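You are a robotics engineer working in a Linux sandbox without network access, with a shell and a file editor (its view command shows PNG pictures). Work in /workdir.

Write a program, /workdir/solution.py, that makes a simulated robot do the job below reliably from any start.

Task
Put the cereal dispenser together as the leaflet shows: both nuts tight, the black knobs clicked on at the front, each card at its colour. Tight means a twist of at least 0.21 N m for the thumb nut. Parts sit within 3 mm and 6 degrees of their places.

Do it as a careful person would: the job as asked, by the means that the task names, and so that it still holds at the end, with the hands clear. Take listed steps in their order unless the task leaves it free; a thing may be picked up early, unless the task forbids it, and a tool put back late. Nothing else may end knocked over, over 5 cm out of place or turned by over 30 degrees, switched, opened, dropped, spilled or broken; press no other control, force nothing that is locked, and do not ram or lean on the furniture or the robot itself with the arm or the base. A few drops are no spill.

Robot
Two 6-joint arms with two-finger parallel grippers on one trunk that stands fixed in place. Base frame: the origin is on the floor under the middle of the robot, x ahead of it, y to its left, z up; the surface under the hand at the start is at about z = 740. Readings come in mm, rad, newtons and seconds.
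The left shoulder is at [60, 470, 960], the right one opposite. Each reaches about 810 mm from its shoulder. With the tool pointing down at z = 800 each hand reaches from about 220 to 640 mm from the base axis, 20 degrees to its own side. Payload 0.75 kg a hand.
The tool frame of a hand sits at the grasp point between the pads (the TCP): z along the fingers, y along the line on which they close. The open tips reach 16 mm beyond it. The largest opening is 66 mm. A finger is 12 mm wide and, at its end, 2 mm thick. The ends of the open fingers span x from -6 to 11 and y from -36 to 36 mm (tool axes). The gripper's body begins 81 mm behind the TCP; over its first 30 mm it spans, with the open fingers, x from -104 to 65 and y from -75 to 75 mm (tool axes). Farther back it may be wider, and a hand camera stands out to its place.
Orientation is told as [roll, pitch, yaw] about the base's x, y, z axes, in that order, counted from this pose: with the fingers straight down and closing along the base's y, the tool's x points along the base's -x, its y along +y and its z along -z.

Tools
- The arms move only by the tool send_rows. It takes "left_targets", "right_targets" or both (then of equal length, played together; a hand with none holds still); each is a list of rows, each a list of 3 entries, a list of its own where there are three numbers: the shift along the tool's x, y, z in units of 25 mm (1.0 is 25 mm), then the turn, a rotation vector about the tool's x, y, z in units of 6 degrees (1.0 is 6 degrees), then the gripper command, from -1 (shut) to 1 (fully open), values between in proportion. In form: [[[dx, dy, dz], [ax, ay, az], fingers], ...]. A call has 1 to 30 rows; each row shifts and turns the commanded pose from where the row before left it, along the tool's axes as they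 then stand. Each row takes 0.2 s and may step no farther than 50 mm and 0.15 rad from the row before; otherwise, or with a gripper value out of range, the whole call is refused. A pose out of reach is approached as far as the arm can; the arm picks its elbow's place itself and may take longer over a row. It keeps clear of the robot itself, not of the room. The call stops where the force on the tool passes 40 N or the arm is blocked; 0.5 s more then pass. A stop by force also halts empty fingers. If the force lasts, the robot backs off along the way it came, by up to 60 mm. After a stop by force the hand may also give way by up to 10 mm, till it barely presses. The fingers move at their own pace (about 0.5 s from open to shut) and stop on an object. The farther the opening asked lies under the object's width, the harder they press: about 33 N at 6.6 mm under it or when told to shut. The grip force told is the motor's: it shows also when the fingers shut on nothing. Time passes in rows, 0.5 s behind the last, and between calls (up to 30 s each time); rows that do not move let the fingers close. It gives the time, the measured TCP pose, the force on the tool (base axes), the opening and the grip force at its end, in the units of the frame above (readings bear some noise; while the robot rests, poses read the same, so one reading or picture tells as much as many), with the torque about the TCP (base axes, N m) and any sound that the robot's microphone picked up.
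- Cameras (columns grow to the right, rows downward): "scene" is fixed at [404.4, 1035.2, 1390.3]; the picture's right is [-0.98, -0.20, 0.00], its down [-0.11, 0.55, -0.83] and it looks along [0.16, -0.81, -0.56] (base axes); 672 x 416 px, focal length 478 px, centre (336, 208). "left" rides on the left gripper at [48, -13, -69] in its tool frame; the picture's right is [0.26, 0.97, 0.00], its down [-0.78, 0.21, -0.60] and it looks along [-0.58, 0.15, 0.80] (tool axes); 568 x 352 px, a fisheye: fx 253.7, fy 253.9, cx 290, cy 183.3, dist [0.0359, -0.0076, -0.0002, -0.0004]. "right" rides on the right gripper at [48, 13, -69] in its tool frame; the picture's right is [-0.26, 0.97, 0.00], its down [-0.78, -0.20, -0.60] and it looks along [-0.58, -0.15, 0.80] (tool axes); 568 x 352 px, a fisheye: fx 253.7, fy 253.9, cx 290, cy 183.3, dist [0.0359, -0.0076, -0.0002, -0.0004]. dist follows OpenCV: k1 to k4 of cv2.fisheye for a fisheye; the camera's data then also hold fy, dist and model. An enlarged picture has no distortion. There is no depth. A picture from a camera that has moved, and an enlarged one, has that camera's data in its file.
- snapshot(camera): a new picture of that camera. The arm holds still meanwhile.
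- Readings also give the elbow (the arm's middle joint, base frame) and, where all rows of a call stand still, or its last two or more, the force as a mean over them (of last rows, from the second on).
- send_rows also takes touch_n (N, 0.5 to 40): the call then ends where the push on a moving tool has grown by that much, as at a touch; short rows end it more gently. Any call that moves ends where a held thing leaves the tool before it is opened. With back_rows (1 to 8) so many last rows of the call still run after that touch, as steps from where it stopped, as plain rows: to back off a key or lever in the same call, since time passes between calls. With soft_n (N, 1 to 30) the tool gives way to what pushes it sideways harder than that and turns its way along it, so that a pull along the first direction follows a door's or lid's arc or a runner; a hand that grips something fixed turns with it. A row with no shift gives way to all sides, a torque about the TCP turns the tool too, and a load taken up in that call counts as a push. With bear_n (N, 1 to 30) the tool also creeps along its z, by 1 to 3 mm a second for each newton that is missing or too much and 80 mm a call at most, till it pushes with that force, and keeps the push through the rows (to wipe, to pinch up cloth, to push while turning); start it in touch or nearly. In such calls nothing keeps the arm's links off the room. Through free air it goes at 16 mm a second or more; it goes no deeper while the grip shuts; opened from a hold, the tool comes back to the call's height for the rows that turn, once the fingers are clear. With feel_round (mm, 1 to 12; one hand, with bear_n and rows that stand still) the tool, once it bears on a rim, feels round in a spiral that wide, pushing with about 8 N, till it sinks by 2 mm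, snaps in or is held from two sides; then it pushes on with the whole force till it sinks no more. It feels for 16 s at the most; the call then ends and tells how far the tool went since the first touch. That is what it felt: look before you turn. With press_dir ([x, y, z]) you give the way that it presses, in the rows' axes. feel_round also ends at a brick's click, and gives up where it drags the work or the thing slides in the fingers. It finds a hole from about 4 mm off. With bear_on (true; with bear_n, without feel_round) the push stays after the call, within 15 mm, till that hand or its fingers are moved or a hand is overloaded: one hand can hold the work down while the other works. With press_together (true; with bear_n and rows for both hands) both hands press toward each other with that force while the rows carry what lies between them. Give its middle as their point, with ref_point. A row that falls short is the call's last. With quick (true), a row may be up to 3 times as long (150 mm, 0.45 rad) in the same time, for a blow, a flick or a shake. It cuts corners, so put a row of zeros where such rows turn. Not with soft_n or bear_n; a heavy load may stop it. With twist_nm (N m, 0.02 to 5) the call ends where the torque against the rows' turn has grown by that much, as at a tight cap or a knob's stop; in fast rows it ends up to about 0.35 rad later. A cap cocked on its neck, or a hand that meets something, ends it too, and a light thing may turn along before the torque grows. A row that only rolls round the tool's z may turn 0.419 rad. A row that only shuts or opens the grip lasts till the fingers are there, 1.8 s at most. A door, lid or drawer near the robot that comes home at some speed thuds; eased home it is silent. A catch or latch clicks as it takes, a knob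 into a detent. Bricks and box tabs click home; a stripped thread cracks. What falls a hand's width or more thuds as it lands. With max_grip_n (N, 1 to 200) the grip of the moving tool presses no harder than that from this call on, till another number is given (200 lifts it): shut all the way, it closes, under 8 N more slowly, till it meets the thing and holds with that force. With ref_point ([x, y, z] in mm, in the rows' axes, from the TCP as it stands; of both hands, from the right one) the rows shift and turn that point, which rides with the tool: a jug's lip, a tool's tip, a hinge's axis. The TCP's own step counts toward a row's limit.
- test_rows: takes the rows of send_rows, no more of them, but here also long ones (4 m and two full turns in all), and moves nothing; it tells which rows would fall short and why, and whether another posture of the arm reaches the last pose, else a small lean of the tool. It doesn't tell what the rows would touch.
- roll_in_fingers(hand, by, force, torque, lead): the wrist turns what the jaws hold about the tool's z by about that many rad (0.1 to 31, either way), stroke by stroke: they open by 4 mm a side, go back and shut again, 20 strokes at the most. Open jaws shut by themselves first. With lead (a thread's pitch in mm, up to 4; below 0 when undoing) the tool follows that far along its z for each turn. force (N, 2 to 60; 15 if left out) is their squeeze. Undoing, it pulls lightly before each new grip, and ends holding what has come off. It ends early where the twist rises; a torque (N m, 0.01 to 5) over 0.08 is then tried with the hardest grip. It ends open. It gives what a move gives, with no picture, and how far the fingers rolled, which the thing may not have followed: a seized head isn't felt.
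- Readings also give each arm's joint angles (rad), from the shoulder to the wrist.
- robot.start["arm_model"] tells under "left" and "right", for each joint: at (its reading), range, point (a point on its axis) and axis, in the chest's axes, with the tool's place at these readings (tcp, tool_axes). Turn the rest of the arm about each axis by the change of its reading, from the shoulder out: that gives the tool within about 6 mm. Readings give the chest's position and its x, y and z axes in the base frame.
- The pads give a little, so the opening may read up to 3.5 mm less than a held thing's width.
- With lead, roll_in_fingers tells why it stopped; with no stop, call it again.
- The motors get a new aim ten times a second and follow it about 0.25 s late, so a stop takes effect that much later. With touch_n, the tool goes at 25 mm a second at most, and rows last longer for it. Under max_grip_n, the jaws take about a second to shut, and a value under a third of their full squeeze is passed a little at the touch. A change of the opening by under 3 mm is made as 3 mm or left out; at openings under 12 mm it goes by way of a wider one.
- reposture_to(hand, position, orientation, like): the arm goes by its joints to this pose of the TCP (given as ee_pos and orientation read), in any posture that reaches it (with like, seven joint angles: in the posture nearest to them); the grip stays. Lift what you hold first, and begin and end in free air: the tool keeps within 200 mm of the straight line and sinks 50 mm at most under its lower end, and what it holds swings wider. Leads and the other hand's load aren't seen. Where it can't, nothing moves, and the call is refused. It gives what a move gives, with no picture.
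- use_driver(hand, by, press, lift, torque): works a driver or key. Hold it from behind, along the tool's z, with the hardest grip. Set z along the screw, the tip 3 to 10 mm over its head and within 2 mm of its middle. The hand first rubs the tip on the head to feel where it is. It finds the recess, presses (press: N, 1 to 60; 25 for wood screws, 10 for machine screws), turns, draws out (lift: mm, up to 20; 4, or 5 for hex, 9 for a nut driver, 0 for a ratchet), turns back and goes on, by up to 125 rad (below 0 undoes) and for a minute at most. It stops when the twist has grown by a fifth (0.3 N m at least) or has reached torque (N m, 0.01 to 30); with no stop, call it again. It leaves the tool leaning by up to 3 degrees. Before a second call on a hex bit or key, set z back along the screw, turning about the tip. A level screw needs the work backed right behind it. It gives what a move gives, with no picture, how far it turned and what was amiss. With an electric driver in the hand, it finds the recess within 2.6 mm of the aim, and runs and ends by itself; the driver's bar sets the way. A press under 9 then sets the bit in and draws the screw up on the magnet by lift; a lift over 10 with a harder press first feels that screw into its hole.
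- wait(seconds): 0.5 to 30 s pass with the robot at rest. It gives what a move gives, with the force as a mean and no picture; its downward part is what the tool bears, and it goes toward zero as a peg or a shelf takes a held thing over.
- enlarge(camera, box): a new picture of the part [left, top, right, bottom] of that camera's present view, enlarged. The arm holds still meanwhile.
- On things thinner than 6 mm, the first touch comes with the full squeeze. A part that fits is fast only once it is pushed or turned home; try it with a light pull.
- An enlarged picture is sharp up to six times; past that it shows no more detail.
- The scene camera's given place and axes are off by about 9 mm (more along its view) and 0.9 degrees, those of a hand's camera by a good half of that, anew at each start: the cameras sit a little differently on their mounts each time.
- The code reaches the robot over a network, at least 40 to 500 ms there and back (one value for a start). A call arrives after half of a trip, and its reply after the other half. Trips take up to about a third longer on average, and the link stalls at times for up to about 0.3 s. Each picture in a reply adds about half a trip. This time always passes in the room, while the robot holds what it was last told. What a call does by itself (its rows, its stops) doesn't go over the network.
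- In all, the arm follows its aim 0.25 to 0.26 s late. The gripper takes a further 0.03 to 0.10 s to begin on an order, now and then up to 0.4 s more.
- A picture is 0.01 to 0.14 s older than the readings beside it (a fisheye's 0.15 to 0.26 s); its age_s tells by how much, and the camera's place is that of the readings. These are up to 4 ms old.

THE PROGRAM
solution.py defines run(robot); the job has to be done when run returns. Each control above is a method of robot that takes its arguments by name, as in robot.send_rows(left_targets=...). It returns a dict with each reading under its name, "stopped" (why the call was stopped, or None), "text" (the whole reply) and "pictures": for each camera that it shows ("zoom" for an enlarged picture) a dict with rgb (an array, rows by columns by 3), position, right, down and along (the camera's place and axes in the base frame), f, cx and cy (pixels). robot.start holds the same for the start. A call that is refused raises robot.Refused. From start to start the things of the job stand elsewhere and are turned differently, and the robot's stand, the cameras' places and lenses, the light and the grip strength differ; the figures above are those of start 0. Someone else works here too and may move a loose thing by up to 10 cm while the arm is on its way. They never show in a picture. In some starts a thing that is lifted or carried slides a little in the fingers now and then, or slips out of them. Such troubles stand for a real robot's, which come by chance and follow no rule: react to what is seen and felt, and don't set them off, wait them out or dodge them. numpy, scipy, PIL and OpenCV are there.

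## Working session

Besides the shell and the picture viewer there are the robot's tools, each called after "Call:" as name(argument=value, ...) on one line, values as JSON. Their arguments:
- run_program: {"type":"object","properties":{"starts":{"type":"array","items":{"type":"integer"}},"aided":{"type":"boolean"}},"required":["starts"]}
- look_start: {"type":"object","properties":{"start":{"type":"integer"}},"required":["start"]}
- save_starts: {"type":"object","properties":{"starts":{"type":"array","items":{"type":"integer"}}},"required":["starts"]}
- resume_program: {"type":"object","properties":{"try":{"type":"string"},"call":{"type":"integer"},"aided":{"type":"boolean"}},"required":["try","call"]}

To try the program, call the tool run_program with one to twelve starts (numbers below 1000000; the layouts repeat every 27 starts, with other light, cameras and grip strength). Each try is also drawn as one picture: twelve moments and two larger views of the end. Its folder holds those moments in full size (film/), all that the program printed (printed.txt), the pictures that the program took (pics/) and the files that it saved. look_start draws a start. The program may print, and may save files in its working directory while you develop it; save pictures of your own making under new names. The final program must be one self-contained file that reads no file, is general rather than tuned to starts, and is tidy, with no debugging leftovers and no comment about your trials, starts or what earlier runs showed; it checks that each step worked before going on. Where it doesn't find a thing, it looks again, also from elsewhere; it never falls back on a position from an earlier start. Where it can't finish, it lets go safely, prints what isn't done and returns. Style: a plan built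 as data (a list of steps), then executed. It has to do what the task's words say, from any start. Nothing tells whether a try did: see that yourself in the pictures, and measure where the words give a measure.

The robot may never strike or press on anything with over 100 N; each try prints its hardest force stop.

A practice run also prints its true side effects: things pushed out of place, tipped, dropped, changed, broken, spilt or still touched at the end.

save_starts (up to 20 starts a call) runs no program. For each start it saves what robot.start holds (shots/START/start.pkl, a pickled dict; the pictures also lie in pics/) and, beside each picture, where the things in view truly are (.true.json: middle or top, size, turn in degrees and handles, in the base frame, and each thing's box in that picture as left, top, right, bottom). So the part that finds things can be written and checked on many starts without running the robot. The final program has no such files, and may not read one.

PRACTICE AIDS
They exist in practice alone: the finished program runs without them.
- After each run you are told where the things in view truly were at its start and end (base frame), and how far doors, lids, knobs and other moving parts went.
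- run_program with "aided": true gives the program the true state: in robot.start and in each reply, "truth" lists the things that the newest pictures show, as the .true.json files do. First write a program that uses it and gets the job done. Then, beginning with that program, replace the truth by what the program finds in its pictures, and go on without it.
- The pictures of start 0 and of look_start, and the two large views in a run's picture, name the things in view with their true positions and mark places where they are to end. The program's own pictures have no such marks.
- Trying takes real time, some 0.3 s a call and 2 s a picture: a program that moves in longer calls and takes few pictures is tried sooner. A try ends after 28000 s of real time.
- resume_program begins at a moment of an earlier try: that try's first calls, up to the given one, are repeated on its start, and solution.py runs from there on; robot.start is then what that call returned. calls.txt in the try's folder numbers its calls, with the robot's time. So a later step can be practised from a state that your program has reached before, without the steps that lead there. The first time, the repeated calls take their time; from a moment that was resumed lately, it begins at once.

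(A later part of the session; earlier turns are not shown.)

Call:
run_program(starts=[43,54,42])

```text
start 43: the program ran to its end; ended at 100 s after 45 calls; force stops 0; side effects: none; picture: runs/013_start43/film.png
truly, at the start (base frame, mm): cereal stand middle [485.0, 80.0, 806.0], turned -90.0 degrees; crumb pan middle [261.0, 73.0, 749.0], turned -91.0 degrees; bridge board middle [352.0, 75.0, 746.0], turned -94.0 degrees; cereal chute middle [640.0, 101.0, 782.0], turned -136.0 degrees; paddle wheel middle [371.0, 263.0, 760.0], turned -90.0 degrees; cereal hopper middle [540.0, 312.0, 789.0], turned -97.0 degrees; hopper lid middle [486.0, 446.0, 756.0], turned -67.0 degrees; cereal chute middle [640.0, -13.0, 782.0], turned -125.0 degrees; paddle wheel middle [343.0, -134.0, 760.0], turned -92.0 degrees; cereal hopper middle [615.0, -169.0, 789.0], turned 125.0 degrees; hopper lid middle [569.0, -355.0, 756.0], turned -114.0 degrees; name card middle [320.0, -331.0, 766.0], turned -91.0 degrees; name card middle [368.0, -332.0, 766.0], turned -91.0 degrees; thumb nut middle [256.0, 260.0, 747.0], turned -112.0 degrees; wheel knob middle [359.0, 347.0, 751.0], turned 160.0 degrees; thumb nut middle [250.0, -124.0, 747.0], turned -97.0 degrees
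truly, at the end (base frame, mm): cereal stand middle [485.0, 80.0, 806.0], turned -90.0 degrees; crumb pan middle [261.0, 73.0, 749.0], turned -91.0 degrees; bridge board middle [352.0, 75.0, 746.0], turned -94.0 degrees; cereal chute middle [640.0, 101.0, 782.0], turned -136.0 degrees; paddle wheel middle [371.0, 263.0, 760.0], turned -90.0 degrees; cereal hopper middle [540.0, 312.0, 789.0], turned -97.0 degrees; hopper lid middle [486.0, 446.0, 756.0], turned -67.0 degrees; cereal chute middle [640.0, -13.0, 782.0], turned -125.0 degrees; paddle wheel middle [343.0, -134.0, 760.0], turned -92.0 degrees; cereal hopper middle [615.0, -169.0, 789.0], turned 125.0 degrees; hopper lid middle [569.0, -355.0, 756.0], turned -114.0 degrees; name card middle [320.0, -331.0, 766.0], turned -91.0 degrees; name card middle [368.0, -332.0, 766.0], turned -91.0 degrees; thumb nut middle [256.0, 260.0, 747.0], turned -112.0 degrees; wheel knob middle [359.0, 347.0, 751.0], turned 160.0 degrees; thumb nut middle [250.0, -124.0, 747.0], turned -97.0 degrees

start 54: the program ran to its end; ended at 80 s after 43 calls; force stops 0; side effects: none; picture: runs/013_start54/film.png
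truly, at the start (base frame, mm): cereal stand middle [657.0, 136.0, 806.0], turned 164.0 degrees; crumb pan middle [319.0, 144.0, 749.0], turned -85.0 degrees; bridge board middle [441.0, 114.0, 746.0], turned -94.0 degrees; cereal chute middle [493.0, 314.0, 782.0], turned -77.0 degrees; paddle wheel middle [368.0, 357.0, 760.0], turned -81.0 degrees; cereal hopper middle [617.0, 316.0, 789.0], turned -171.0 degrees; hopper lid middle [597.0, 456.0, 756.0], turned 24.0 degrees; cereal chute middle [480.0, -99.0, 782.0], turned -95.0 degrees; paddle wheel middle [333.0, -96.0, 760.0], turned -52.0 degrees; cereal hopper middle [594.0, -62.0, 789.0], turned 121.0 degrees; hopper lid middle [742.0, -230.0, 756.0], turned 96.0 degrees; name card middle [390.0, -282.0, 766.0], turned -95.0 degrees; name card middle [438.0, -286.0, 766.0], turned -95.0 degrees; thumb nut middle [382.0, 292.0, 747.0], turned -89.0 degrees; wheel knob middle [480.0, 453.0, 751.0], turned 130.0 degrees; thumb nut middle [309.0, -15.0, 747.0], turned -59.0 degrees
truly, at the end (base frame, mm): cereal stand middle [657.0, 136.0, 806.0], turned 164.0 degrees; crumb pan middle [319.0, 144.0, 749.0], turned -85.0 degrees; bridge board middle [441.0, 114.0, 746.0], turned -94.0 degrees; cereal chute middle [493.0, 314.0, 782.0], turned -77.0 degrees; paddle wheel middle [368.0, 357.0, 760.0], turned -81.0 degrees; cereal hopper middle [617.0, 316.0, 789.0], turned -171.0 degrees; hopper lid middle [597.0, 456.0, 756.0], turned 24.0 degrees; cereal chute middle [480.0, -99.0, 782.0], turned -95.0 degrees; paddle wheel middle [333.0, -96.0, 760.0], turned -52.0 degrees; cereal hopper middle [594.0, -62.0, 789.0], turned 121.0 degrees; hopper lid middle [742.0, -230.0, 756.0], turned 96.0 degrees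; name card middle [390.0, -282.0, 766.0], turned -95.0 degrees; name card middle [438.0, -286.0, 766.0], turned -95.0 degrees; thumb nut middle [382.0, 292.0, 747.0], turned -89.0 degrees; wheel knob middle [480.0, 453.0, 751.0], turned 130.0 degrees; thumb nut middle [309.0, -15.0, 747.0], turned -59.0 degrees

start 42: the program ran to its end; ended at 97 s after 44 calls; force stops 0; side effects: none; picture: runs/013_start42/film.png
truly, at the start (base frame, mm): cereal stand middle [632.0, -151.0, 806.0], turned 11.0 degrees; crumb pan middle [318.0, -187.0, 749.0], turned -97.0 degrees; bridge board middle [411.0, -185.0, 746.0], turned -93.0 degrees; cereal chute middle [548.0, 48.0, 782.0], turned -100.0 degrees; paddle wheel middle [453.0, 13.0, 760.0], turned -79.0 degrees; cereal hopper middle [353.0, 199.0, 789.0], turned -125.0 degrees; hopper lid middle [572.0, 288.0, 756.0], turned -141.0 degrees; cereal chute middle [324.0, -488.0, 782.0], turned -177.0 degrees; paddle wheel middle [380.0, -419.0, 760.0], turned -90.0 degrees; cereal hopper middle [655.0, -411.0, 789.0], turned 172.0 degrees; hopper lid middle [714.0, -592.0, 756.0], turned -13.0 degrees; name card middle [452.0, -584.0, 766.0], turned -56.0 degrees; thumb nut middle [334.0, -27.0, 747.0], turned -41.0 degrees; wheel knob middle [464.0, 101.0, 751.0], turned -65.0 degrees; thumb nut middle [298.0, -366.0, 747.0], turned -2.0 degrees; wheel knob middle [494.0, -428.0, 751.0], turned 157.0 degrees
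truly, at the end (base frame, mm): cereal stand middle [632.0, -151.0, 806.0], turned 11.0 degrees; crumb pan middle [318.0, -187.0, 749.0], turned -97.0 degrees; bridge board middle [411.0, -185.0, 746.0], turned -93.0 degrees; cereal chute middle [548.0, 48.0, 782.0], turned -100.0 degrees; paddle wheel middle [453.0, 13.0, 760.0], turned -79.0 degrees; cereal hopper middle [353.0, 199.0, 789.0], turned -125.0 degrees; hopper lid middle [572.0, 288.0, 756.0], turned -141.0 degrees; cereal chute middle [324.0, -488.0, 782.0], turned -177.0 degrees; paddle wheel middle [380.0, -419.0, 760.0], turned -90.0 degrees; cereal hopper middle [655.0, -411.0, 789.0], turned 172.0 degrees; hopper lid middle [714.0, -592.0, 756.0], turned -13.0 degrees; name card middle [452.0, -584.0, 766.0], turned -56.0 degrees; name card middle [492.0, -558.0, 766.0], turned -56.0 degrees; thumb nut middle [334.0, -27.0, 747.0], turned -41.0 degrees; wheel knob middle [464.0, 101.0, 751.0], turned -65.0 degrees; thumb nut middle [298.0, -366.0, 747.0], turned -2.0 degrees
```

```bash
cd /workdir/runs; for d in 013_*; do echo $d; grep -v '\] \. ' $d/log.txt; done; grep -E 'cand|way|regis' 013_start42/log.txt | cut -c1-150 | tail -42
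```

```text
013_start42
[13 18s 15w] fingers left 0.87 [ 41.6  -9.1 -69.7]
[13 18s 15w] bridge left 0.81
[27 54s 42w] fingers left 0.83 [ 41.6  -8.9 -70. ]
[30 60s 47w] fingers right 0.87 [ 42.8  12.9 -68.8]
[30 60s 47w] bridge right 0.77
[44 96s 68w] fingers right 0.81 [ 42.9  12.9 -69.1]
[44 96s 86w] done bri[ 410 -184   87] sta[ 631 -148   12] lid[565 290  39] chu[ 325 -488    3] rac[ 474 -570  -56] whe[ 380 -419  -89] pan[ 315 -187   84] lid[ 711 -587   77] chu[544  52  80] whe[449  15 -78] hop[348 200  56] hop[ 655 -408   83] kno[460 103   0] kno[ 496 -427    0] nut[331 -27   0] nut[ 299 -366    0] car[ 454 -583  -56] car[ 493 -557  -56] [array([181.5, 155. ,  84. ]), array([146.5 , 116.  ,  93.25])]
[44 96s 86w] left [-0.68  0.27  0.07  0.78  1.88 -3.21] [ 0.17 -0.29  3.29] [-0.15  0.07  0.01] [0.45 0.5  0.06] [ 0.02 -0.1  -0.  ]
[44 96s 86w] right [ 1.03  0.33 -0.09 -2.04 -0.67  0.12] [ 0.24 -0.49  1.43] [-0.01  0.08  0.01] [ 0.56  0.36 -0.71] [ 0.14 -0.01  0.  ]
013_start43
[14 19s 16w] fingers left 0.88 [ 47.9 -14.2 -71.2]
[14 19s 16w] bridge left 0.82
[28 57s 44w] fingers left 0.87 [ 48.  -13.9 -71.4]
[31 62s 48w] fingers right 0.88 [ 42.2  12.9 -66.7]
[31 62s 48w] bridge right 0.81
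[45 100s 70w] fingers right 0.87 [ 42.2  12.6 -66.9]
[45 100s 86w] done bri[353  72  85] sta[487  76 -90] lid[490 441  22] lid[ 568 -360   65] rac[ 343 -336  -91] chu[641 -18  54] chu[642  96  43] whe[ 343 -137  -92] pan[265  70  89] whe[374 260 -91] hop[ 615 -174   35] hop[542 307  83] kno[363 343   0] kno[ 315 -213    0] nut[259 258   0] nut[ 251 -127    0] lea[681 397 -86] car[ 319 -335  -91] car[ 367 -336  -91] [array([168.5, 138. ,  46.5]), array([116.  ,  86.  ,  58.75])]
[45 100s 86w] left [ 1.73  0.1   0.16 -3.94 -1.77  2.02] [-0.8  -3.13 -2.11] [ 0.08 -0.28 -0.02] [ 0.01 -0.43  0.29] [-0.07 -0.09  0.  ]
[45 100s 86w] right [ 0.53  0.67  0.1  -2.85  0.53 -4.3 ] [-0.54  0.97  0.54] [-0.26 -0.67  0.01] [1.15 0.32 0.42] [ 0.24 -0.1   0.01]
013_start54
[12 13s 11w] fingers left 0.89 [ 44.9 -10.9 -74.3]
[12 13s 11w] bridge left 0.77
[26 44s 36w] fingers left 0.85 [ 44.9 -10.6 -74.5]
[29 49s 40w] fingers right 0.88 [ 40.8  14.4 -72. ]
[29 49s 41w] bridge right 0.78
[43 79s 61w] fingers right 0.88 [ 40.7  14.2 -72.3]
[43 79s 77w] done bri[441 106  85] sta[659 126 163] lid[ 739 -241    5] lid[601 446  24] chu[ 477 -107   84] chu[495 306 102] rac[ 409 -292  -95] whe[372 351 -82] whe[ 331 -102  -53] pan[322 137  95] hop[592 -72  30] hop[620 306   9] kno[ 540 -197    0] kno[485 445   0] nut[307 -22   0] nut[384 286   0] car[ 385 -289  -95] car[ 433 -294  -95] [array([157. , 123.5,  47.5]), array([134.  ,  97.75,  59.25])]
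[43 79s 77w] left [-0.02 -0.44  0.72  2.75 -2.42  1.87] [-0.52 -0.    1.73] [-0.15  0.33  0.  ] [ 0.19  0.56 -0.26] [ 0.01 -0.19 -0.  ]
[43 79s 77w] right [-0.29  0.06  0.21 -1.83  1.67 -1.33] [-1.23 -0.65 -1.15] [-0.04 -0.13 -0.02] [ 1.19  0.2  -0.11] [ 0.07 -0.12  0.  ]
[44 96s 74w] . way round chute [0.1  0.09]
[44 96s 74w] . candidates chute 0.31/0.55@[ 326. -488.] 0.31/0.42@[546.  51.] 0.21/0.27@[218. 509.] 0.19/0.13@[646.  28.]
[44 96s 74w] . candidates rack 0.34/0.52@[ 474. -570.] 0.25/0.24@[289. 373.] 0.25/0.24@[ 462. -551.]
[44 96s 75w] . way round wheel [0.51 0.04]
[44 96s 75w] . way round wheel [0.66 0.05]
[44 96s 75w] . way round wheel [0.05 0.01]
[44 96s 75w] . way round wheel [0.15 0.  ]
[44 96s 75w] . candidates wheel 0.32/0.51@[ 381. -420.] 0.33/0.48@[451.  14.] 0.28/0.23@[ 233. -491.] 0.28/0.15@[ 232. -466.]
[44 96s 75w] . register 0.68 267
[44 96s 75w] . register 0.79 264
[44 96s 75w] . register 0.5 293
[44 96s 76w] . register 0.54 222
[44 96s 76w] . register 0.68 228
[44 96s 77w] . candidates leaflet 0.37/0.16@[249. 343.] 0.38/0.15@[250. 223.]
[44 96s 77w] . candidates pan 0.45/0.59@[ 315. -187.]
[44 96s 78w] . candidates lid 0.49/0.50@[ 711. -587.] 0.24/0.44@[298. 484.]
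[44 96s 78w] . way round chute [0.48 0.12]
[44 96s 78w] . way round chute [0.08 0.16]
[44 96s 79w] . way round chute [0.35 0.16]
[44 96s 79w] . way round chute [0.11 0.05]
[44 96s 79w] . candidates chute 0.31/0.44@[545.  51.] 0.21/0.17@[ 261. -437.] 0.21/0.16@[215. 513.] 0.20/0.08@[ 259. -426.]
[44 96s 79w] . way round wheel [0.49 0.04]
[44 96s 79w] . way round wheel [0.19 0.11]
[44 96s 79w] . way round wheel [0.04 0.5 ]
[44 96s 79w] . candidates wheel 0.33/0.46@[449.  15.] 0.27/0.44@[449.  15.] 0.28/0.16@[ 232. -472.]
[44 96s 80w] . register 0.59 289
[44 96s 80w] . register 0.57 421
[44 96s 80w] . register 0.54 299
[44 96s 80w] . register 0.75 202
[44 96s 80w] . register 0.53 275
[44 96s 80w] . register 0.66 298
[44 96s 81w] . register 0.58 304
[44 96s 81w] . register 0.64 478
[44 96s 81w] . register 0.61 245
[44 96s 81w] . register 0.74 194
[44 96s 81w] . register 0.35 348
[44 96s 81w] . register 0.55 241
[44 96s 82w] . register 0.69 254
[44 96s 83w] . candidates hopper 0.28/0.32@[348. 200.] 0.26/0.35@[ 654. -409.] 0.13/0.15@[744. 118.] 0.13/0.11@[754. 317.]
[44 96s 83w] . candidates knob 0.58/0.65@[460. 104.] 0.52/0.65@[ 495. -427.] 0.44/0.34@[330. -24.] 0.34/0.31@[ 299. -367.]
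[44 96s 84w] . candidates nut 0.49/0.59@[331. -27.] 0.39/0.52@[ 299. -366.] 0.20/0.18@[376. 638.]
[44 96s 86w] . candidates leaflet
```

```bash
cd /workdir; ls; wc -l src/*.py dev/*.py; cat src/a_geometry.py src/b_shapes.py src/c_parts.py
```

```text
dev
lay.py
mont.py
pics
runs
shots
solution.py
src
start0
   127 src/a_geometry.py
   127 src/b_shapes.py
   214 src/c_parts.py
   254 src/d_vision.py
   272 src/e_arm.py
   175 src/f_world.py
   141 src/g_room.py
   266 src/h_looks.py
    81 dev/base.py
    33 dev/calib.py
    28 dev/calib2.py
    17 dev/fing.py
    22 dev/fing2.py
    27 dev/fing3.py
    65 dev/fing4.py
    13 dev/fkfit.py
    30 dev/harness.py
    16 dev/hy.py
     6 dev/hy2.py
    34 dev/lay.py
    28 dev/lib.py
    67 dev/m8.py
    16 dev/m8b.py
    14 dev/m8c.py
    14 dev/m8d.py
    11 dev/meas.py
    59 dev/measure.py
    77 dev/pmodels.py
    11 dev/rect.py
    10 dev/s12.py
    10 dev/show.py
    42 dev/t1.py
    24 dev/t2.py
    75 dev/t3.py
    14 dev/t4.py
    10 dev/t5.py
     8 dev/v8.py
    14 dev/vf.py
  2452 total
import contextlib
import functools
import itertools
import math
from dataclasses import dataclass

import cv2
import numpy as np
from scipy.spatial import ConvexHull
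from scipy.spatial.transform import Rotation

cv2.setNumThreads(1)

# ------------------------------------------------------------------------------------------------
# Geometry. Lengths are in mm, angles in rad, poses are 4 x 4 matrices.
# ------------------------------------------------------------------------------------------------

TABLE = 740.0
DEG = math.pi / 180
UP = np.array([0.0, 0.0, 1.0])
norm = np.linalg.norm


def rx(a):
    c, s = math.cos(a), math.sin(a)
    return np.array([[1, 0, 0], [0, c, -s], [0, s, c]])


def ry(a):
    c, s = math.cos(a), math.sin(a)
    return np.array([[c, 0, s], [0, 1, 0], [-s, 0, c]])


def rz(a):
    c, s = math.cos(a), math.sin(a)
    return np.array([[c, -s, 0], [s, c, 0], [0, 0, 1]])


def rot(vector):
    return cv2.Rodrigues(np.asarray(vector, float))[0]


def rotvec(R):
    return Rotation.from_matrix(R).as_rotvec()


def pose(p=(0, 0, 0), R=None):
    T = np.eye(4)
    T[:3, 3] = p
    if R is not None:
        T[:3, :3] = R
    return T


def inv(T):
    return pose(-T[:3, :3].T @ T[:3, 3], T[:3, :3].T)


def apply(T, points):
    return np.asarray(points, float) @ T[:3, :3].T + T[:3, 3]


def shifted(T, by):
    return pose(by) @ T


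def on_table(x, y, yaw):
    return pose((x, y, TABLE), rz(yaw))


def yaw_of(T):
    return math.atan2(T[1, 0] - T[0, 1], T[0, 0] + T[1, 1])


def wrap(a, period=2 * math.pi):
    return (a + period / 2) % period - period / 2


def unit(v):
    return np.asarray(v, float) / (norm(v) + 1e-12)


def angle_between(a, b):
    return math.acos(min(1.0, max(-1.0, float(unit(a) @ unit(b)))))


def skew(v):
    return np.array([[0, -v[2], v[1]], [v[2], 0, -v[0]], [-v[1], v[0], 0]])


def motion(twist, pivot):
    """The rigid motion that turns by twist[3:] about the pivot and shifts by twist[:3]."""
    R = rot(twist[3:])
    return pose(pivot - R @ pivot + twist[:3], R)


def twist_of(D, pivot):
    return np.r_[apply(D, pivot) - pivot, rotvec(D[:3, :3])]


def carry(T, pivot):
    """The matrix that takes a small twist in the axes of T to one about the pivot."""
    R = T[:3, :3]
    return np.block([[R, skew(T[:3, 3] - pivot) @ R], [np.zeros((3, 3)), R]])


def spread(T, shift, turn, pivot):
    """Covariance about the pivot for standard deviations (mm, degrees) given in the axes of T."""
    A = carry(T, pivot) * np.r_[np.broadcast_to(shift, 3), np.broadcast_to(turn, 3) * DEG]
    return A @ A.T


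def blend(A, B, share):
    D = inv(A) @ B
    return A @ pose(D[:3, 3] * share, rot(rotvec(D[:3, :3]) * share))


def apart(A, B):
    return norm(A[:3, 3] - B[:3, 3]), norm(rotvec(A[:3, :3].T @ B[:3, :3]))


def gap(a, b):
    """How far two convex polygons are apart, at least; negative if they overlap."""
    sides = np.vstack([a - np.roll(a, 1, 0), b - np.roll(b, 1, 0)])
    normals = sides[:, ::-1] * [1, -1] / norm(sides, axis=1, keepdims=True)
    p, q = a @ normals.T, b @ normals.T
    return float(np.maximum(p.min(0) - q.max(0), q.min(0) - p.max(0)).max())
# ------------------------------------------------------------------------------------------------
# Shapes: the edges that a camera sees, and convex solids for hiding and for clearance.
# ------------------------------------------------------------------------------------------------


def rect(hx, hy, z, x=0.0, y=0.0):
    return np.array([[x + hx, y + hy, z], [x - hx, y + hy, z], [x - hx, y - hy, z], [x + hx, y - hy, z]], float)


def circle(centre, r, axis=UP, n=24):
    u = unit(np.cross(axis, [0.0, 1.0, 0.0] if abs(axis[1]) < 0.9 else [1.0, 0.0, 0.0]))
    v = np.cross(axis, u)
    a = np.arange(n)[:, None] * 2 * math.pi / n
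    return np.asarray(centre, float) + r * (np.cos(a) * u + np.sin(a) * v)


class Shape:
    def __init__(self, clear=False):
        self.clear = clear
        self.edges, self.rods, self.hulls = [], [], []
        self.outline = []       # the level edges that it is searched by
        self.marks = []         # the edges that tell which way round it stands

    def line(self, a, b):
        self.edges.append((a, b))

    def loop(self, points, outline=False):
        sides = list(zip(points, np.roll(points, -1, 0)))
        self.edges += sides
        if outline:
            self.outline += sides

    def ring(self, centre, r, axis=UP, outline=False):
        self.loop(circle(centre, r * 1.006, axis), outline)

    def solid(self, *point_sets):
        self.hulls.append(np.vstack(point_sets))

    def block(self, x0, x1, y0, y1, z0, z1):
        self.solid(list(itertools.product((x0, x1), (y0, y1), (z0, z1))))

    def sides(self, low, high):
        self.edges += list(zip(low, high))

    def rod(self, a, b, r):
        a, b = np.array(a, float), np.array(b, float)
        self.rods.append((a, b, r))
        self.solid(circle(a, r, unit(b - a), 10), circle(b, r, unit(b - a), 10))

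    def frame(self, hx, hy, holes, z0, z1, y=0.0):
        """A plate with a row of holes (x, half length, y, half width) through it."""
        ends = [-hx] + [e for h in holes for e in (h[0] - h[1], h[0] + h[1])] + [hx]
        for x0, x1 in zip(ends[::2], ends[1::2]):
            self.block(x0, x1, y - hy, y + hy, z0, z1)
        self.block(-hx, hx, y - hy, holes[0][2] - holes[0][3], z0, z1)
        self.block(-hx, hx, holes[0][2] + holes[0][3], y + hy, z0, z1)

    def segments(self, eye):
        """All edges as (n, 2, 3), with the outlines of the rods as seen from the eye."""
        found = list(self.edges)
        for a, b, r in self.rods:
            axis = unit(b - a)
            out = eye - a - axis * ((eye - a) @ axis)
            c = min(0.999, r / (norm(out) + 1e-9))
            for s in (-1, 1):
                offset = r * (c * unit(out) + s * math.sqrt(1 - c * c) * np.cross(axis, unit(out)))
                found.append((a + offset, b + offset))
        return np.array(found, float).reshape(-1, 2, 3)

    def planes(self):
        """(solids, faces, 4): a point is inside a solid where all of n . x + d are negative."""
        faces = [np.unique(ConvexHull(h).equations.round(4), axis=0) for h in self.hulls]
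        most = max(len(f) for f in faces)
        return np.array([np.vstack([f] + [f[:1]] * (most - len(f))) for f in faces], np.float32)

    def bounds(self):
        corners = np.vstack(self.hulls or self.edges)
        return corners.min(0), corners.max(0)

    def middle(self):
        return sum(self.bounds) / 2

    def radius(self):
        return norm(self.bounds[1] - self.middle)

    def hides(self, eye, points, margin):
        """Which points lie behind or in a solid that is grown by the margin."""
        planes = self.planes
        rays = points - eye
        length = norm(rays, axis=1)
        along = np.clip(rays @ (self.middle - eye) / length ** 2, 0, 1)
        near = norm(eye + rays * along[:, None] - self.middle, axis=1) < self.radius + abs(margin)
        hidden = np.zeros(len(points), bool)
        if near.any():
            start = (planes[..., :3] @ eye + planes[..., 3] - margin).astype(np.float32)[..., None]
            rate = planes[..., :3] @ rays[near].T.astype(np.float32) + np.float32(1e-9)
            cross = -start / rate
            enter = np.where(rate < 0, cross, 0).max(1)
            leave = np.where(rate > 0, cross, 1).min(1)
            hidden[near] = ((enter < leave) & (enter < 1) & (leave > 0)).any(0)
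        return hidden

    def distance(self, points):
        """A lower bound of each point's distance from the solids, negative inside."""
        planes = self.planes
        return (planes[..., :3] @ points.T.astype(np.float32) + planes[..., 3:]).max(1).min(0)

    @functools.lru_cache(None)
    def skin(self, spacing):
        """Points spread over the faces of the solids."""
        points = []
        for hull in self.hulls:
            for corners in hull[ConvexHull(hull).simplices]:
                n = math.ceil(norm(corners - np.roll(corners, 1, 0), axis=1).max() / spacing)
                points.append([(i, j, n - i - j) for i in range(n + 1) for j in range(n + 1 - i)] @ corners / n)
        points = np.vstack(points)
        return np.vstack(self.hulls + [points[np.unique((points / spacing).round(), axis=0, return_index=True)[1]]])

    def marks_alone(self):
        alone = Shape()
        alone.edges, alone.hulls = self.marks, self.hulls
        return alone
# ------------------------------------------------------------------------------------------------
# The kit. Each part's frame lies under its middle as it rests on the table; -y is its front.
# ------------------------------------------------------------------------------------------------

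STATION, POST, AXIS = 58.0, 125.0, 20.0     # the stand's two stations and posts, and their y
POST_TOP, STUD_TOP = 107.0, 132.5
BRIDGE_TOP = POST_TOP + 12
CHUTE_FOOT = BRIDGE_TOP - 24
SHAFT_Z = CHUTE_FOOT + 55
HOPPER_FOOT = CHUTE_FOOT + 84 - 10
PADDLES = 9.35      # the y of the paddles' middle on their wheel
FORWARD = np.array([0.0, 1.0, 0.0])


def stand_shape():
    s = Shape()
    s.loop(rect(143, 65, 0))
    s.loop(rect(143, 17.5, 18, 0, -47.5))
    s.line((-143, 65, 12), (143, 65, 12))
    s.loop(rect(101, 29, 12, 0, AXIS), True)
    s.loop(rect(101, 29, 6, 0, AXIS))
    s.outline += list(zip(rect(143, 65, 12), np.roll(rect(143, 65, 12), -1, 0)))
    s.block(-143, 143, -65, 65, 0, 6)
    s.frame(143, 65, [(0, 101, AXIS, 29)], 0, 12)
    s.block(-143, 143, -65, -30, 0, 18)
    for k in (-1, 1):
        s.line((k * 143, -30, 12), (k * 143, 65, 12))
        s.line((k * 143, 65, 0), (k * 143, 65, 12))
        s.line((k * 143, -65, 0), (k * 143, -65, 18))
        s.loop(rect(28.6, 2.5, 18, k * STATION, -50))
        s.loop(np.array([(k * STATION + x, -65.2, z) for x, z in ((-28, 3), (28, 3), (28, 15), (-28, 15))]))
        for r, low, high in ((9, 12, POST_TOP), (4, POST_TOP, STUD_TOP)):
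            s.rod((k * POST, AXIS, low), (k * POST, AXIS, high), r)
            s.ring((k * POST, AXIS, high), r if r > 4 else 3.4)
        s.ring((k * POST, AXIS, 12), 9)
    return s


def pan_shape():
    s = Shape()
    s.loop(rect(99.5, 27.5, 18), True)
    s.loop(rect(100, 28, 1.5))
    s.loop(rect(97.3, 25.3, 2.8))
    s.frame(100, 28, [(0, 98.5, 0, 26.5)], 0.5, 17.6)
    return s


def bridge_shape():
    s = Shape()
    for half, x in (((141, 29.5), 0), ((23, 23), -STATION), ((23, 23), STATION)):
        low, high = rect(*half, 0, x), rect(*half, 12, x)
        s.loop(high, True)
        s.loop(low)
        s.sides(low, high)
    for k in (-1, 1):
        s.ring((k * POST, 0, 12), 4.6)
    s.frame(141, 29.5, [(k * STATION, 23, 0, 23) for k in (-1, 1)], 0, 12)
    return s


def box_shape(hx, hy, height):
    s = Shape()
    low, high = rect(hx, hy, 0), rect(hx, hy, height)
    s.loop(high, True)
    s.loop(low)
    s.sides(low, high)
    s.solid(low, high)
    return s


def full_rack_shape():
    s = box_shape(40, 42, 16)
    for k in (-1, 1):
        low, high = rect(28, 2, 16, 0, k * 24), rect(28, 2, 47, 0, k * 24)
        s.loop(high, True)
        s.loop(low)
        s.sides(low, high)
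        s.solid(low, high)
    return s


def nut_shape():
    s = Shape()
    for r, low, high in ((8.3, 0, 5), (14.2, 5, 15)):
        s.rod((0, 0, low), (0, 0, high), r)
        s.ring((0, 0, low), r)
    s.ring((0, 0, 15), 14.2, outline=True)
    s.ring((0, 0, 15), 4.1, outline=True)
    return s


def chute_shape():
    s = Shape()
    for k in (-1, 1):
        for r in (29, 26):
            top = [((k * r, -r, 84), (k * r, r, 84))] + [((m * 5.5, k * r, 84), (m * r, k * r, 84)) for m in (-1, 1)]
            slot = [((m * 5.5, k * r, 84), (m * 5.5, k * r, 50)) for m in (-1, 1)]
            slot.append(((-5.5, k * r, 50), (5.5, k * r, 50)))
            s.edges += top + slot
            s.outline += top
            s.marks += slot + [((k * r, -4, 84), (k * r, 4, 84))]
        s.block(k * 26, k * 29, -29, 29, 24, 84)
        s.block(-29, 29, k * 26, k * 29, 24, 50)
        for m in (-1, 1):
            s.block(m * 5.5, m * 29, k * 26, k * 29, 24, 84)
            s.line((m * 5.5, k * 26, 84), (m * 5.5, k * 29, 84))
    s.loop(rect(28.8, 28.8, 24))
    s.loop(rect(29, 29, 27.8))
    s.loop(rect(20.2, 20.2, 0))
    s.sides(rect(29, 29, 24), rect(29, 29, 84))
    s.solid(rect(20.2, 20.2, 0), rect(22.5, 22.5, 12), rect(22.5, 22.5, 24))
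    s.block(-29, 29, -29, 29, 24, 28)
    return s


def wheel_shape():
    s = Shape()
    for a, b in ((-40.5, -14.5), (33.2, 40.5)):
        s.rod((0, a, 20), (0, b, 20), 5)
    for y in (-40.5, 40.5):
        s.ring((0, y, 20), 4.6, FORWARD)
    for k in range(6):
        T = pose((0, 0, 20), ry(k * math.pi / 3))
        faces = [apply(T, [(5, -14.5, t), (22.4, -14.5, t), (22.4, 33.2, t), (5, 33.2, t)]) for t in (-1.3, 1.3)]
        for face in faces:
            s.sides(face[:-1], face[1:])
        s.solid(*faces, apply(T, [(0, -14.5, 0), (0, 33.2, 0)]))
    for k in (-1, 1):
        corners = [(k * 5, -14.5, 20), (k * 22.4, -14.5, 20), (k * 22.4, 33.2, 20), (k * 5, 33.2, 20)]
        s.outline += list(zip(corners, corners[1:]))
        s.outline += [((k * 5, -40, 20), (k * 5, -14.5, 20)), ((k * 11.2, -14.5, 39), (k * 11.2, 33.2, 39))]
        s.marks += [((k * 4.8, -40, 21.5), (k * 4.8, -24, 21.5)), ((k * 3.5, -40.5, 23.5), (0, -40.5, 24.8))]
    return s


def knob_shape():
    s = Shape()
    s.rod((0, 0, 0), (0, 0, 20.5), 16.2)
    s.ring((0, 0, 20.5), 16.2, outline=True)
    s.ring((0, 0, 0), 16.2)
    s.ring((0, 0, 22), 14.9)
    return s


def hopper_shape():
    s = Shape(clear=True)
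    for half, z, outline in ((48, 98, True), (45, 98, True), (32.4, 0, True), (26.3, 10, True), (29.3, 10, False)):
        s.loop(rect(half, half, z), outline)
    s.sides(rect(47.2, 47.2, 45), rect(47.2, 47.2, 98))
    s.sides(rect(29.2, 29.2, 11.3), rect(47.2, 47.2, 45))
    s.sides(rect(31.6, 31.6, 0), rect(31.6, 31.6, 11.3))
    s.frame(48, 48, [(0, 45, 0, 45)], 45, 98)
    s.solid(rect(32.4, 32.4, 0), rect(32.4, 32.4, 12), rect(48, 48, 45))
    return s


def lid_shape():
    s = Shape()
    s.loop(rect(50, 50, 10.9), True)
    s.loop(rect(50, 50, 7.7))
    s.loop(rect(43.5, 43.5, 0))
    s.block(-50, 50, -50, 50, 7.7, 10.9)
    s.block(-43.5, 43.5, -43.5, 43.5, 0, 7.7)
    for r, low, high in ((7.9, 10.9, 18.7), (11.8, 18.7, 31.6)):
        s.rod((0, 0, low), (0, 0, high), r)
        s.ring((0, 0, low), r)
    s.ring((0, 0, 31.6), 11.8, outline=True)
    return s


def leaflet_shape():
    s = Shape()
    low, high = np.array([(-210.4, 0, 2), (210.4, 0, 2)]), np.array([(-210.4, 157, 253), (210.4, 157, 253)])
    s.loop(np.vstack([low, high[::-1]]))
    s.outline += [tuple(low), tuple(high)]
    steps = [low + (high - low) * k / 6 for k in range(7)]
    for a, b in zip(steps, steps[1:]):
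        s.solid(a, b, a * [1, 1, 0], b * [1, 1, 0])
    return s


@dataclass(eq=False)
class Kind:
    name: str
    shape: Shape
    period: float       # the turn about its upright after which it looks the same; 0 if it is round
    count: int
    plain: float = 1.0  # how plainly its edges show

    def variants(self, T):
        """The poses that the thing can't be told apart in."""
        turns = round(2 * math.pi / self.period) if self.period else 1
        return [T @ pose(R=rz(k * self.period)) for k in range(turns)]

    def footprint(self, T):
        (x0, y0, _), (x1, y1, _) = self.shape.bounds
        corners = circle((0, 0, 0), x1, n=8) if not self.period else [(x0, y0, 0), (x1, y0, 0), (x1, y1, 0), (x0, y1, 0)]
        return apply(T, corners)[:, :2]


STAND = Kind("stand", stand_shape(), 2 * math.pi, 1)
BRIDGE = Kind("bridge", bridge_shape(), math.pi, 1)
PAN = Kind("pan", pan_shape(), math.pi, 1)
FULL_RACK = Kind("rack", full_rack_shape(), math.pi, 1)
RACK = Kind("rack", box_shape(40, 42, 16), math.pi, 1)
CARD = Kind("card", box_shape(28, 2, 42), 2 * math.pi, 2)
NUT = Kind("nut", nut_shape(), 0, 2)
CHUTE = Kind("chute", chute_shape(), math.pi, 2)
WHEEL = Kind("wheel", wheel_shape(), 2 * math.pi, 2)
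KNOB = Kind("knob", knob_shape(), 0, 2)
HOPPER = Kind("hopper", hopper_shape(), math.pi / 2, 2, 0.65)
LID = Kind("lid", lid_shape(), math.pi / 2, 2)
LEAFLET = Kind("leaflet", leaflet_shape(), 2 * math.pi, 1)
KIT = STAND, BRIDGE, PAN, LID, CHUTE, FULL_RACK, WHEEL, HOPPER, KNOB, NUT
```

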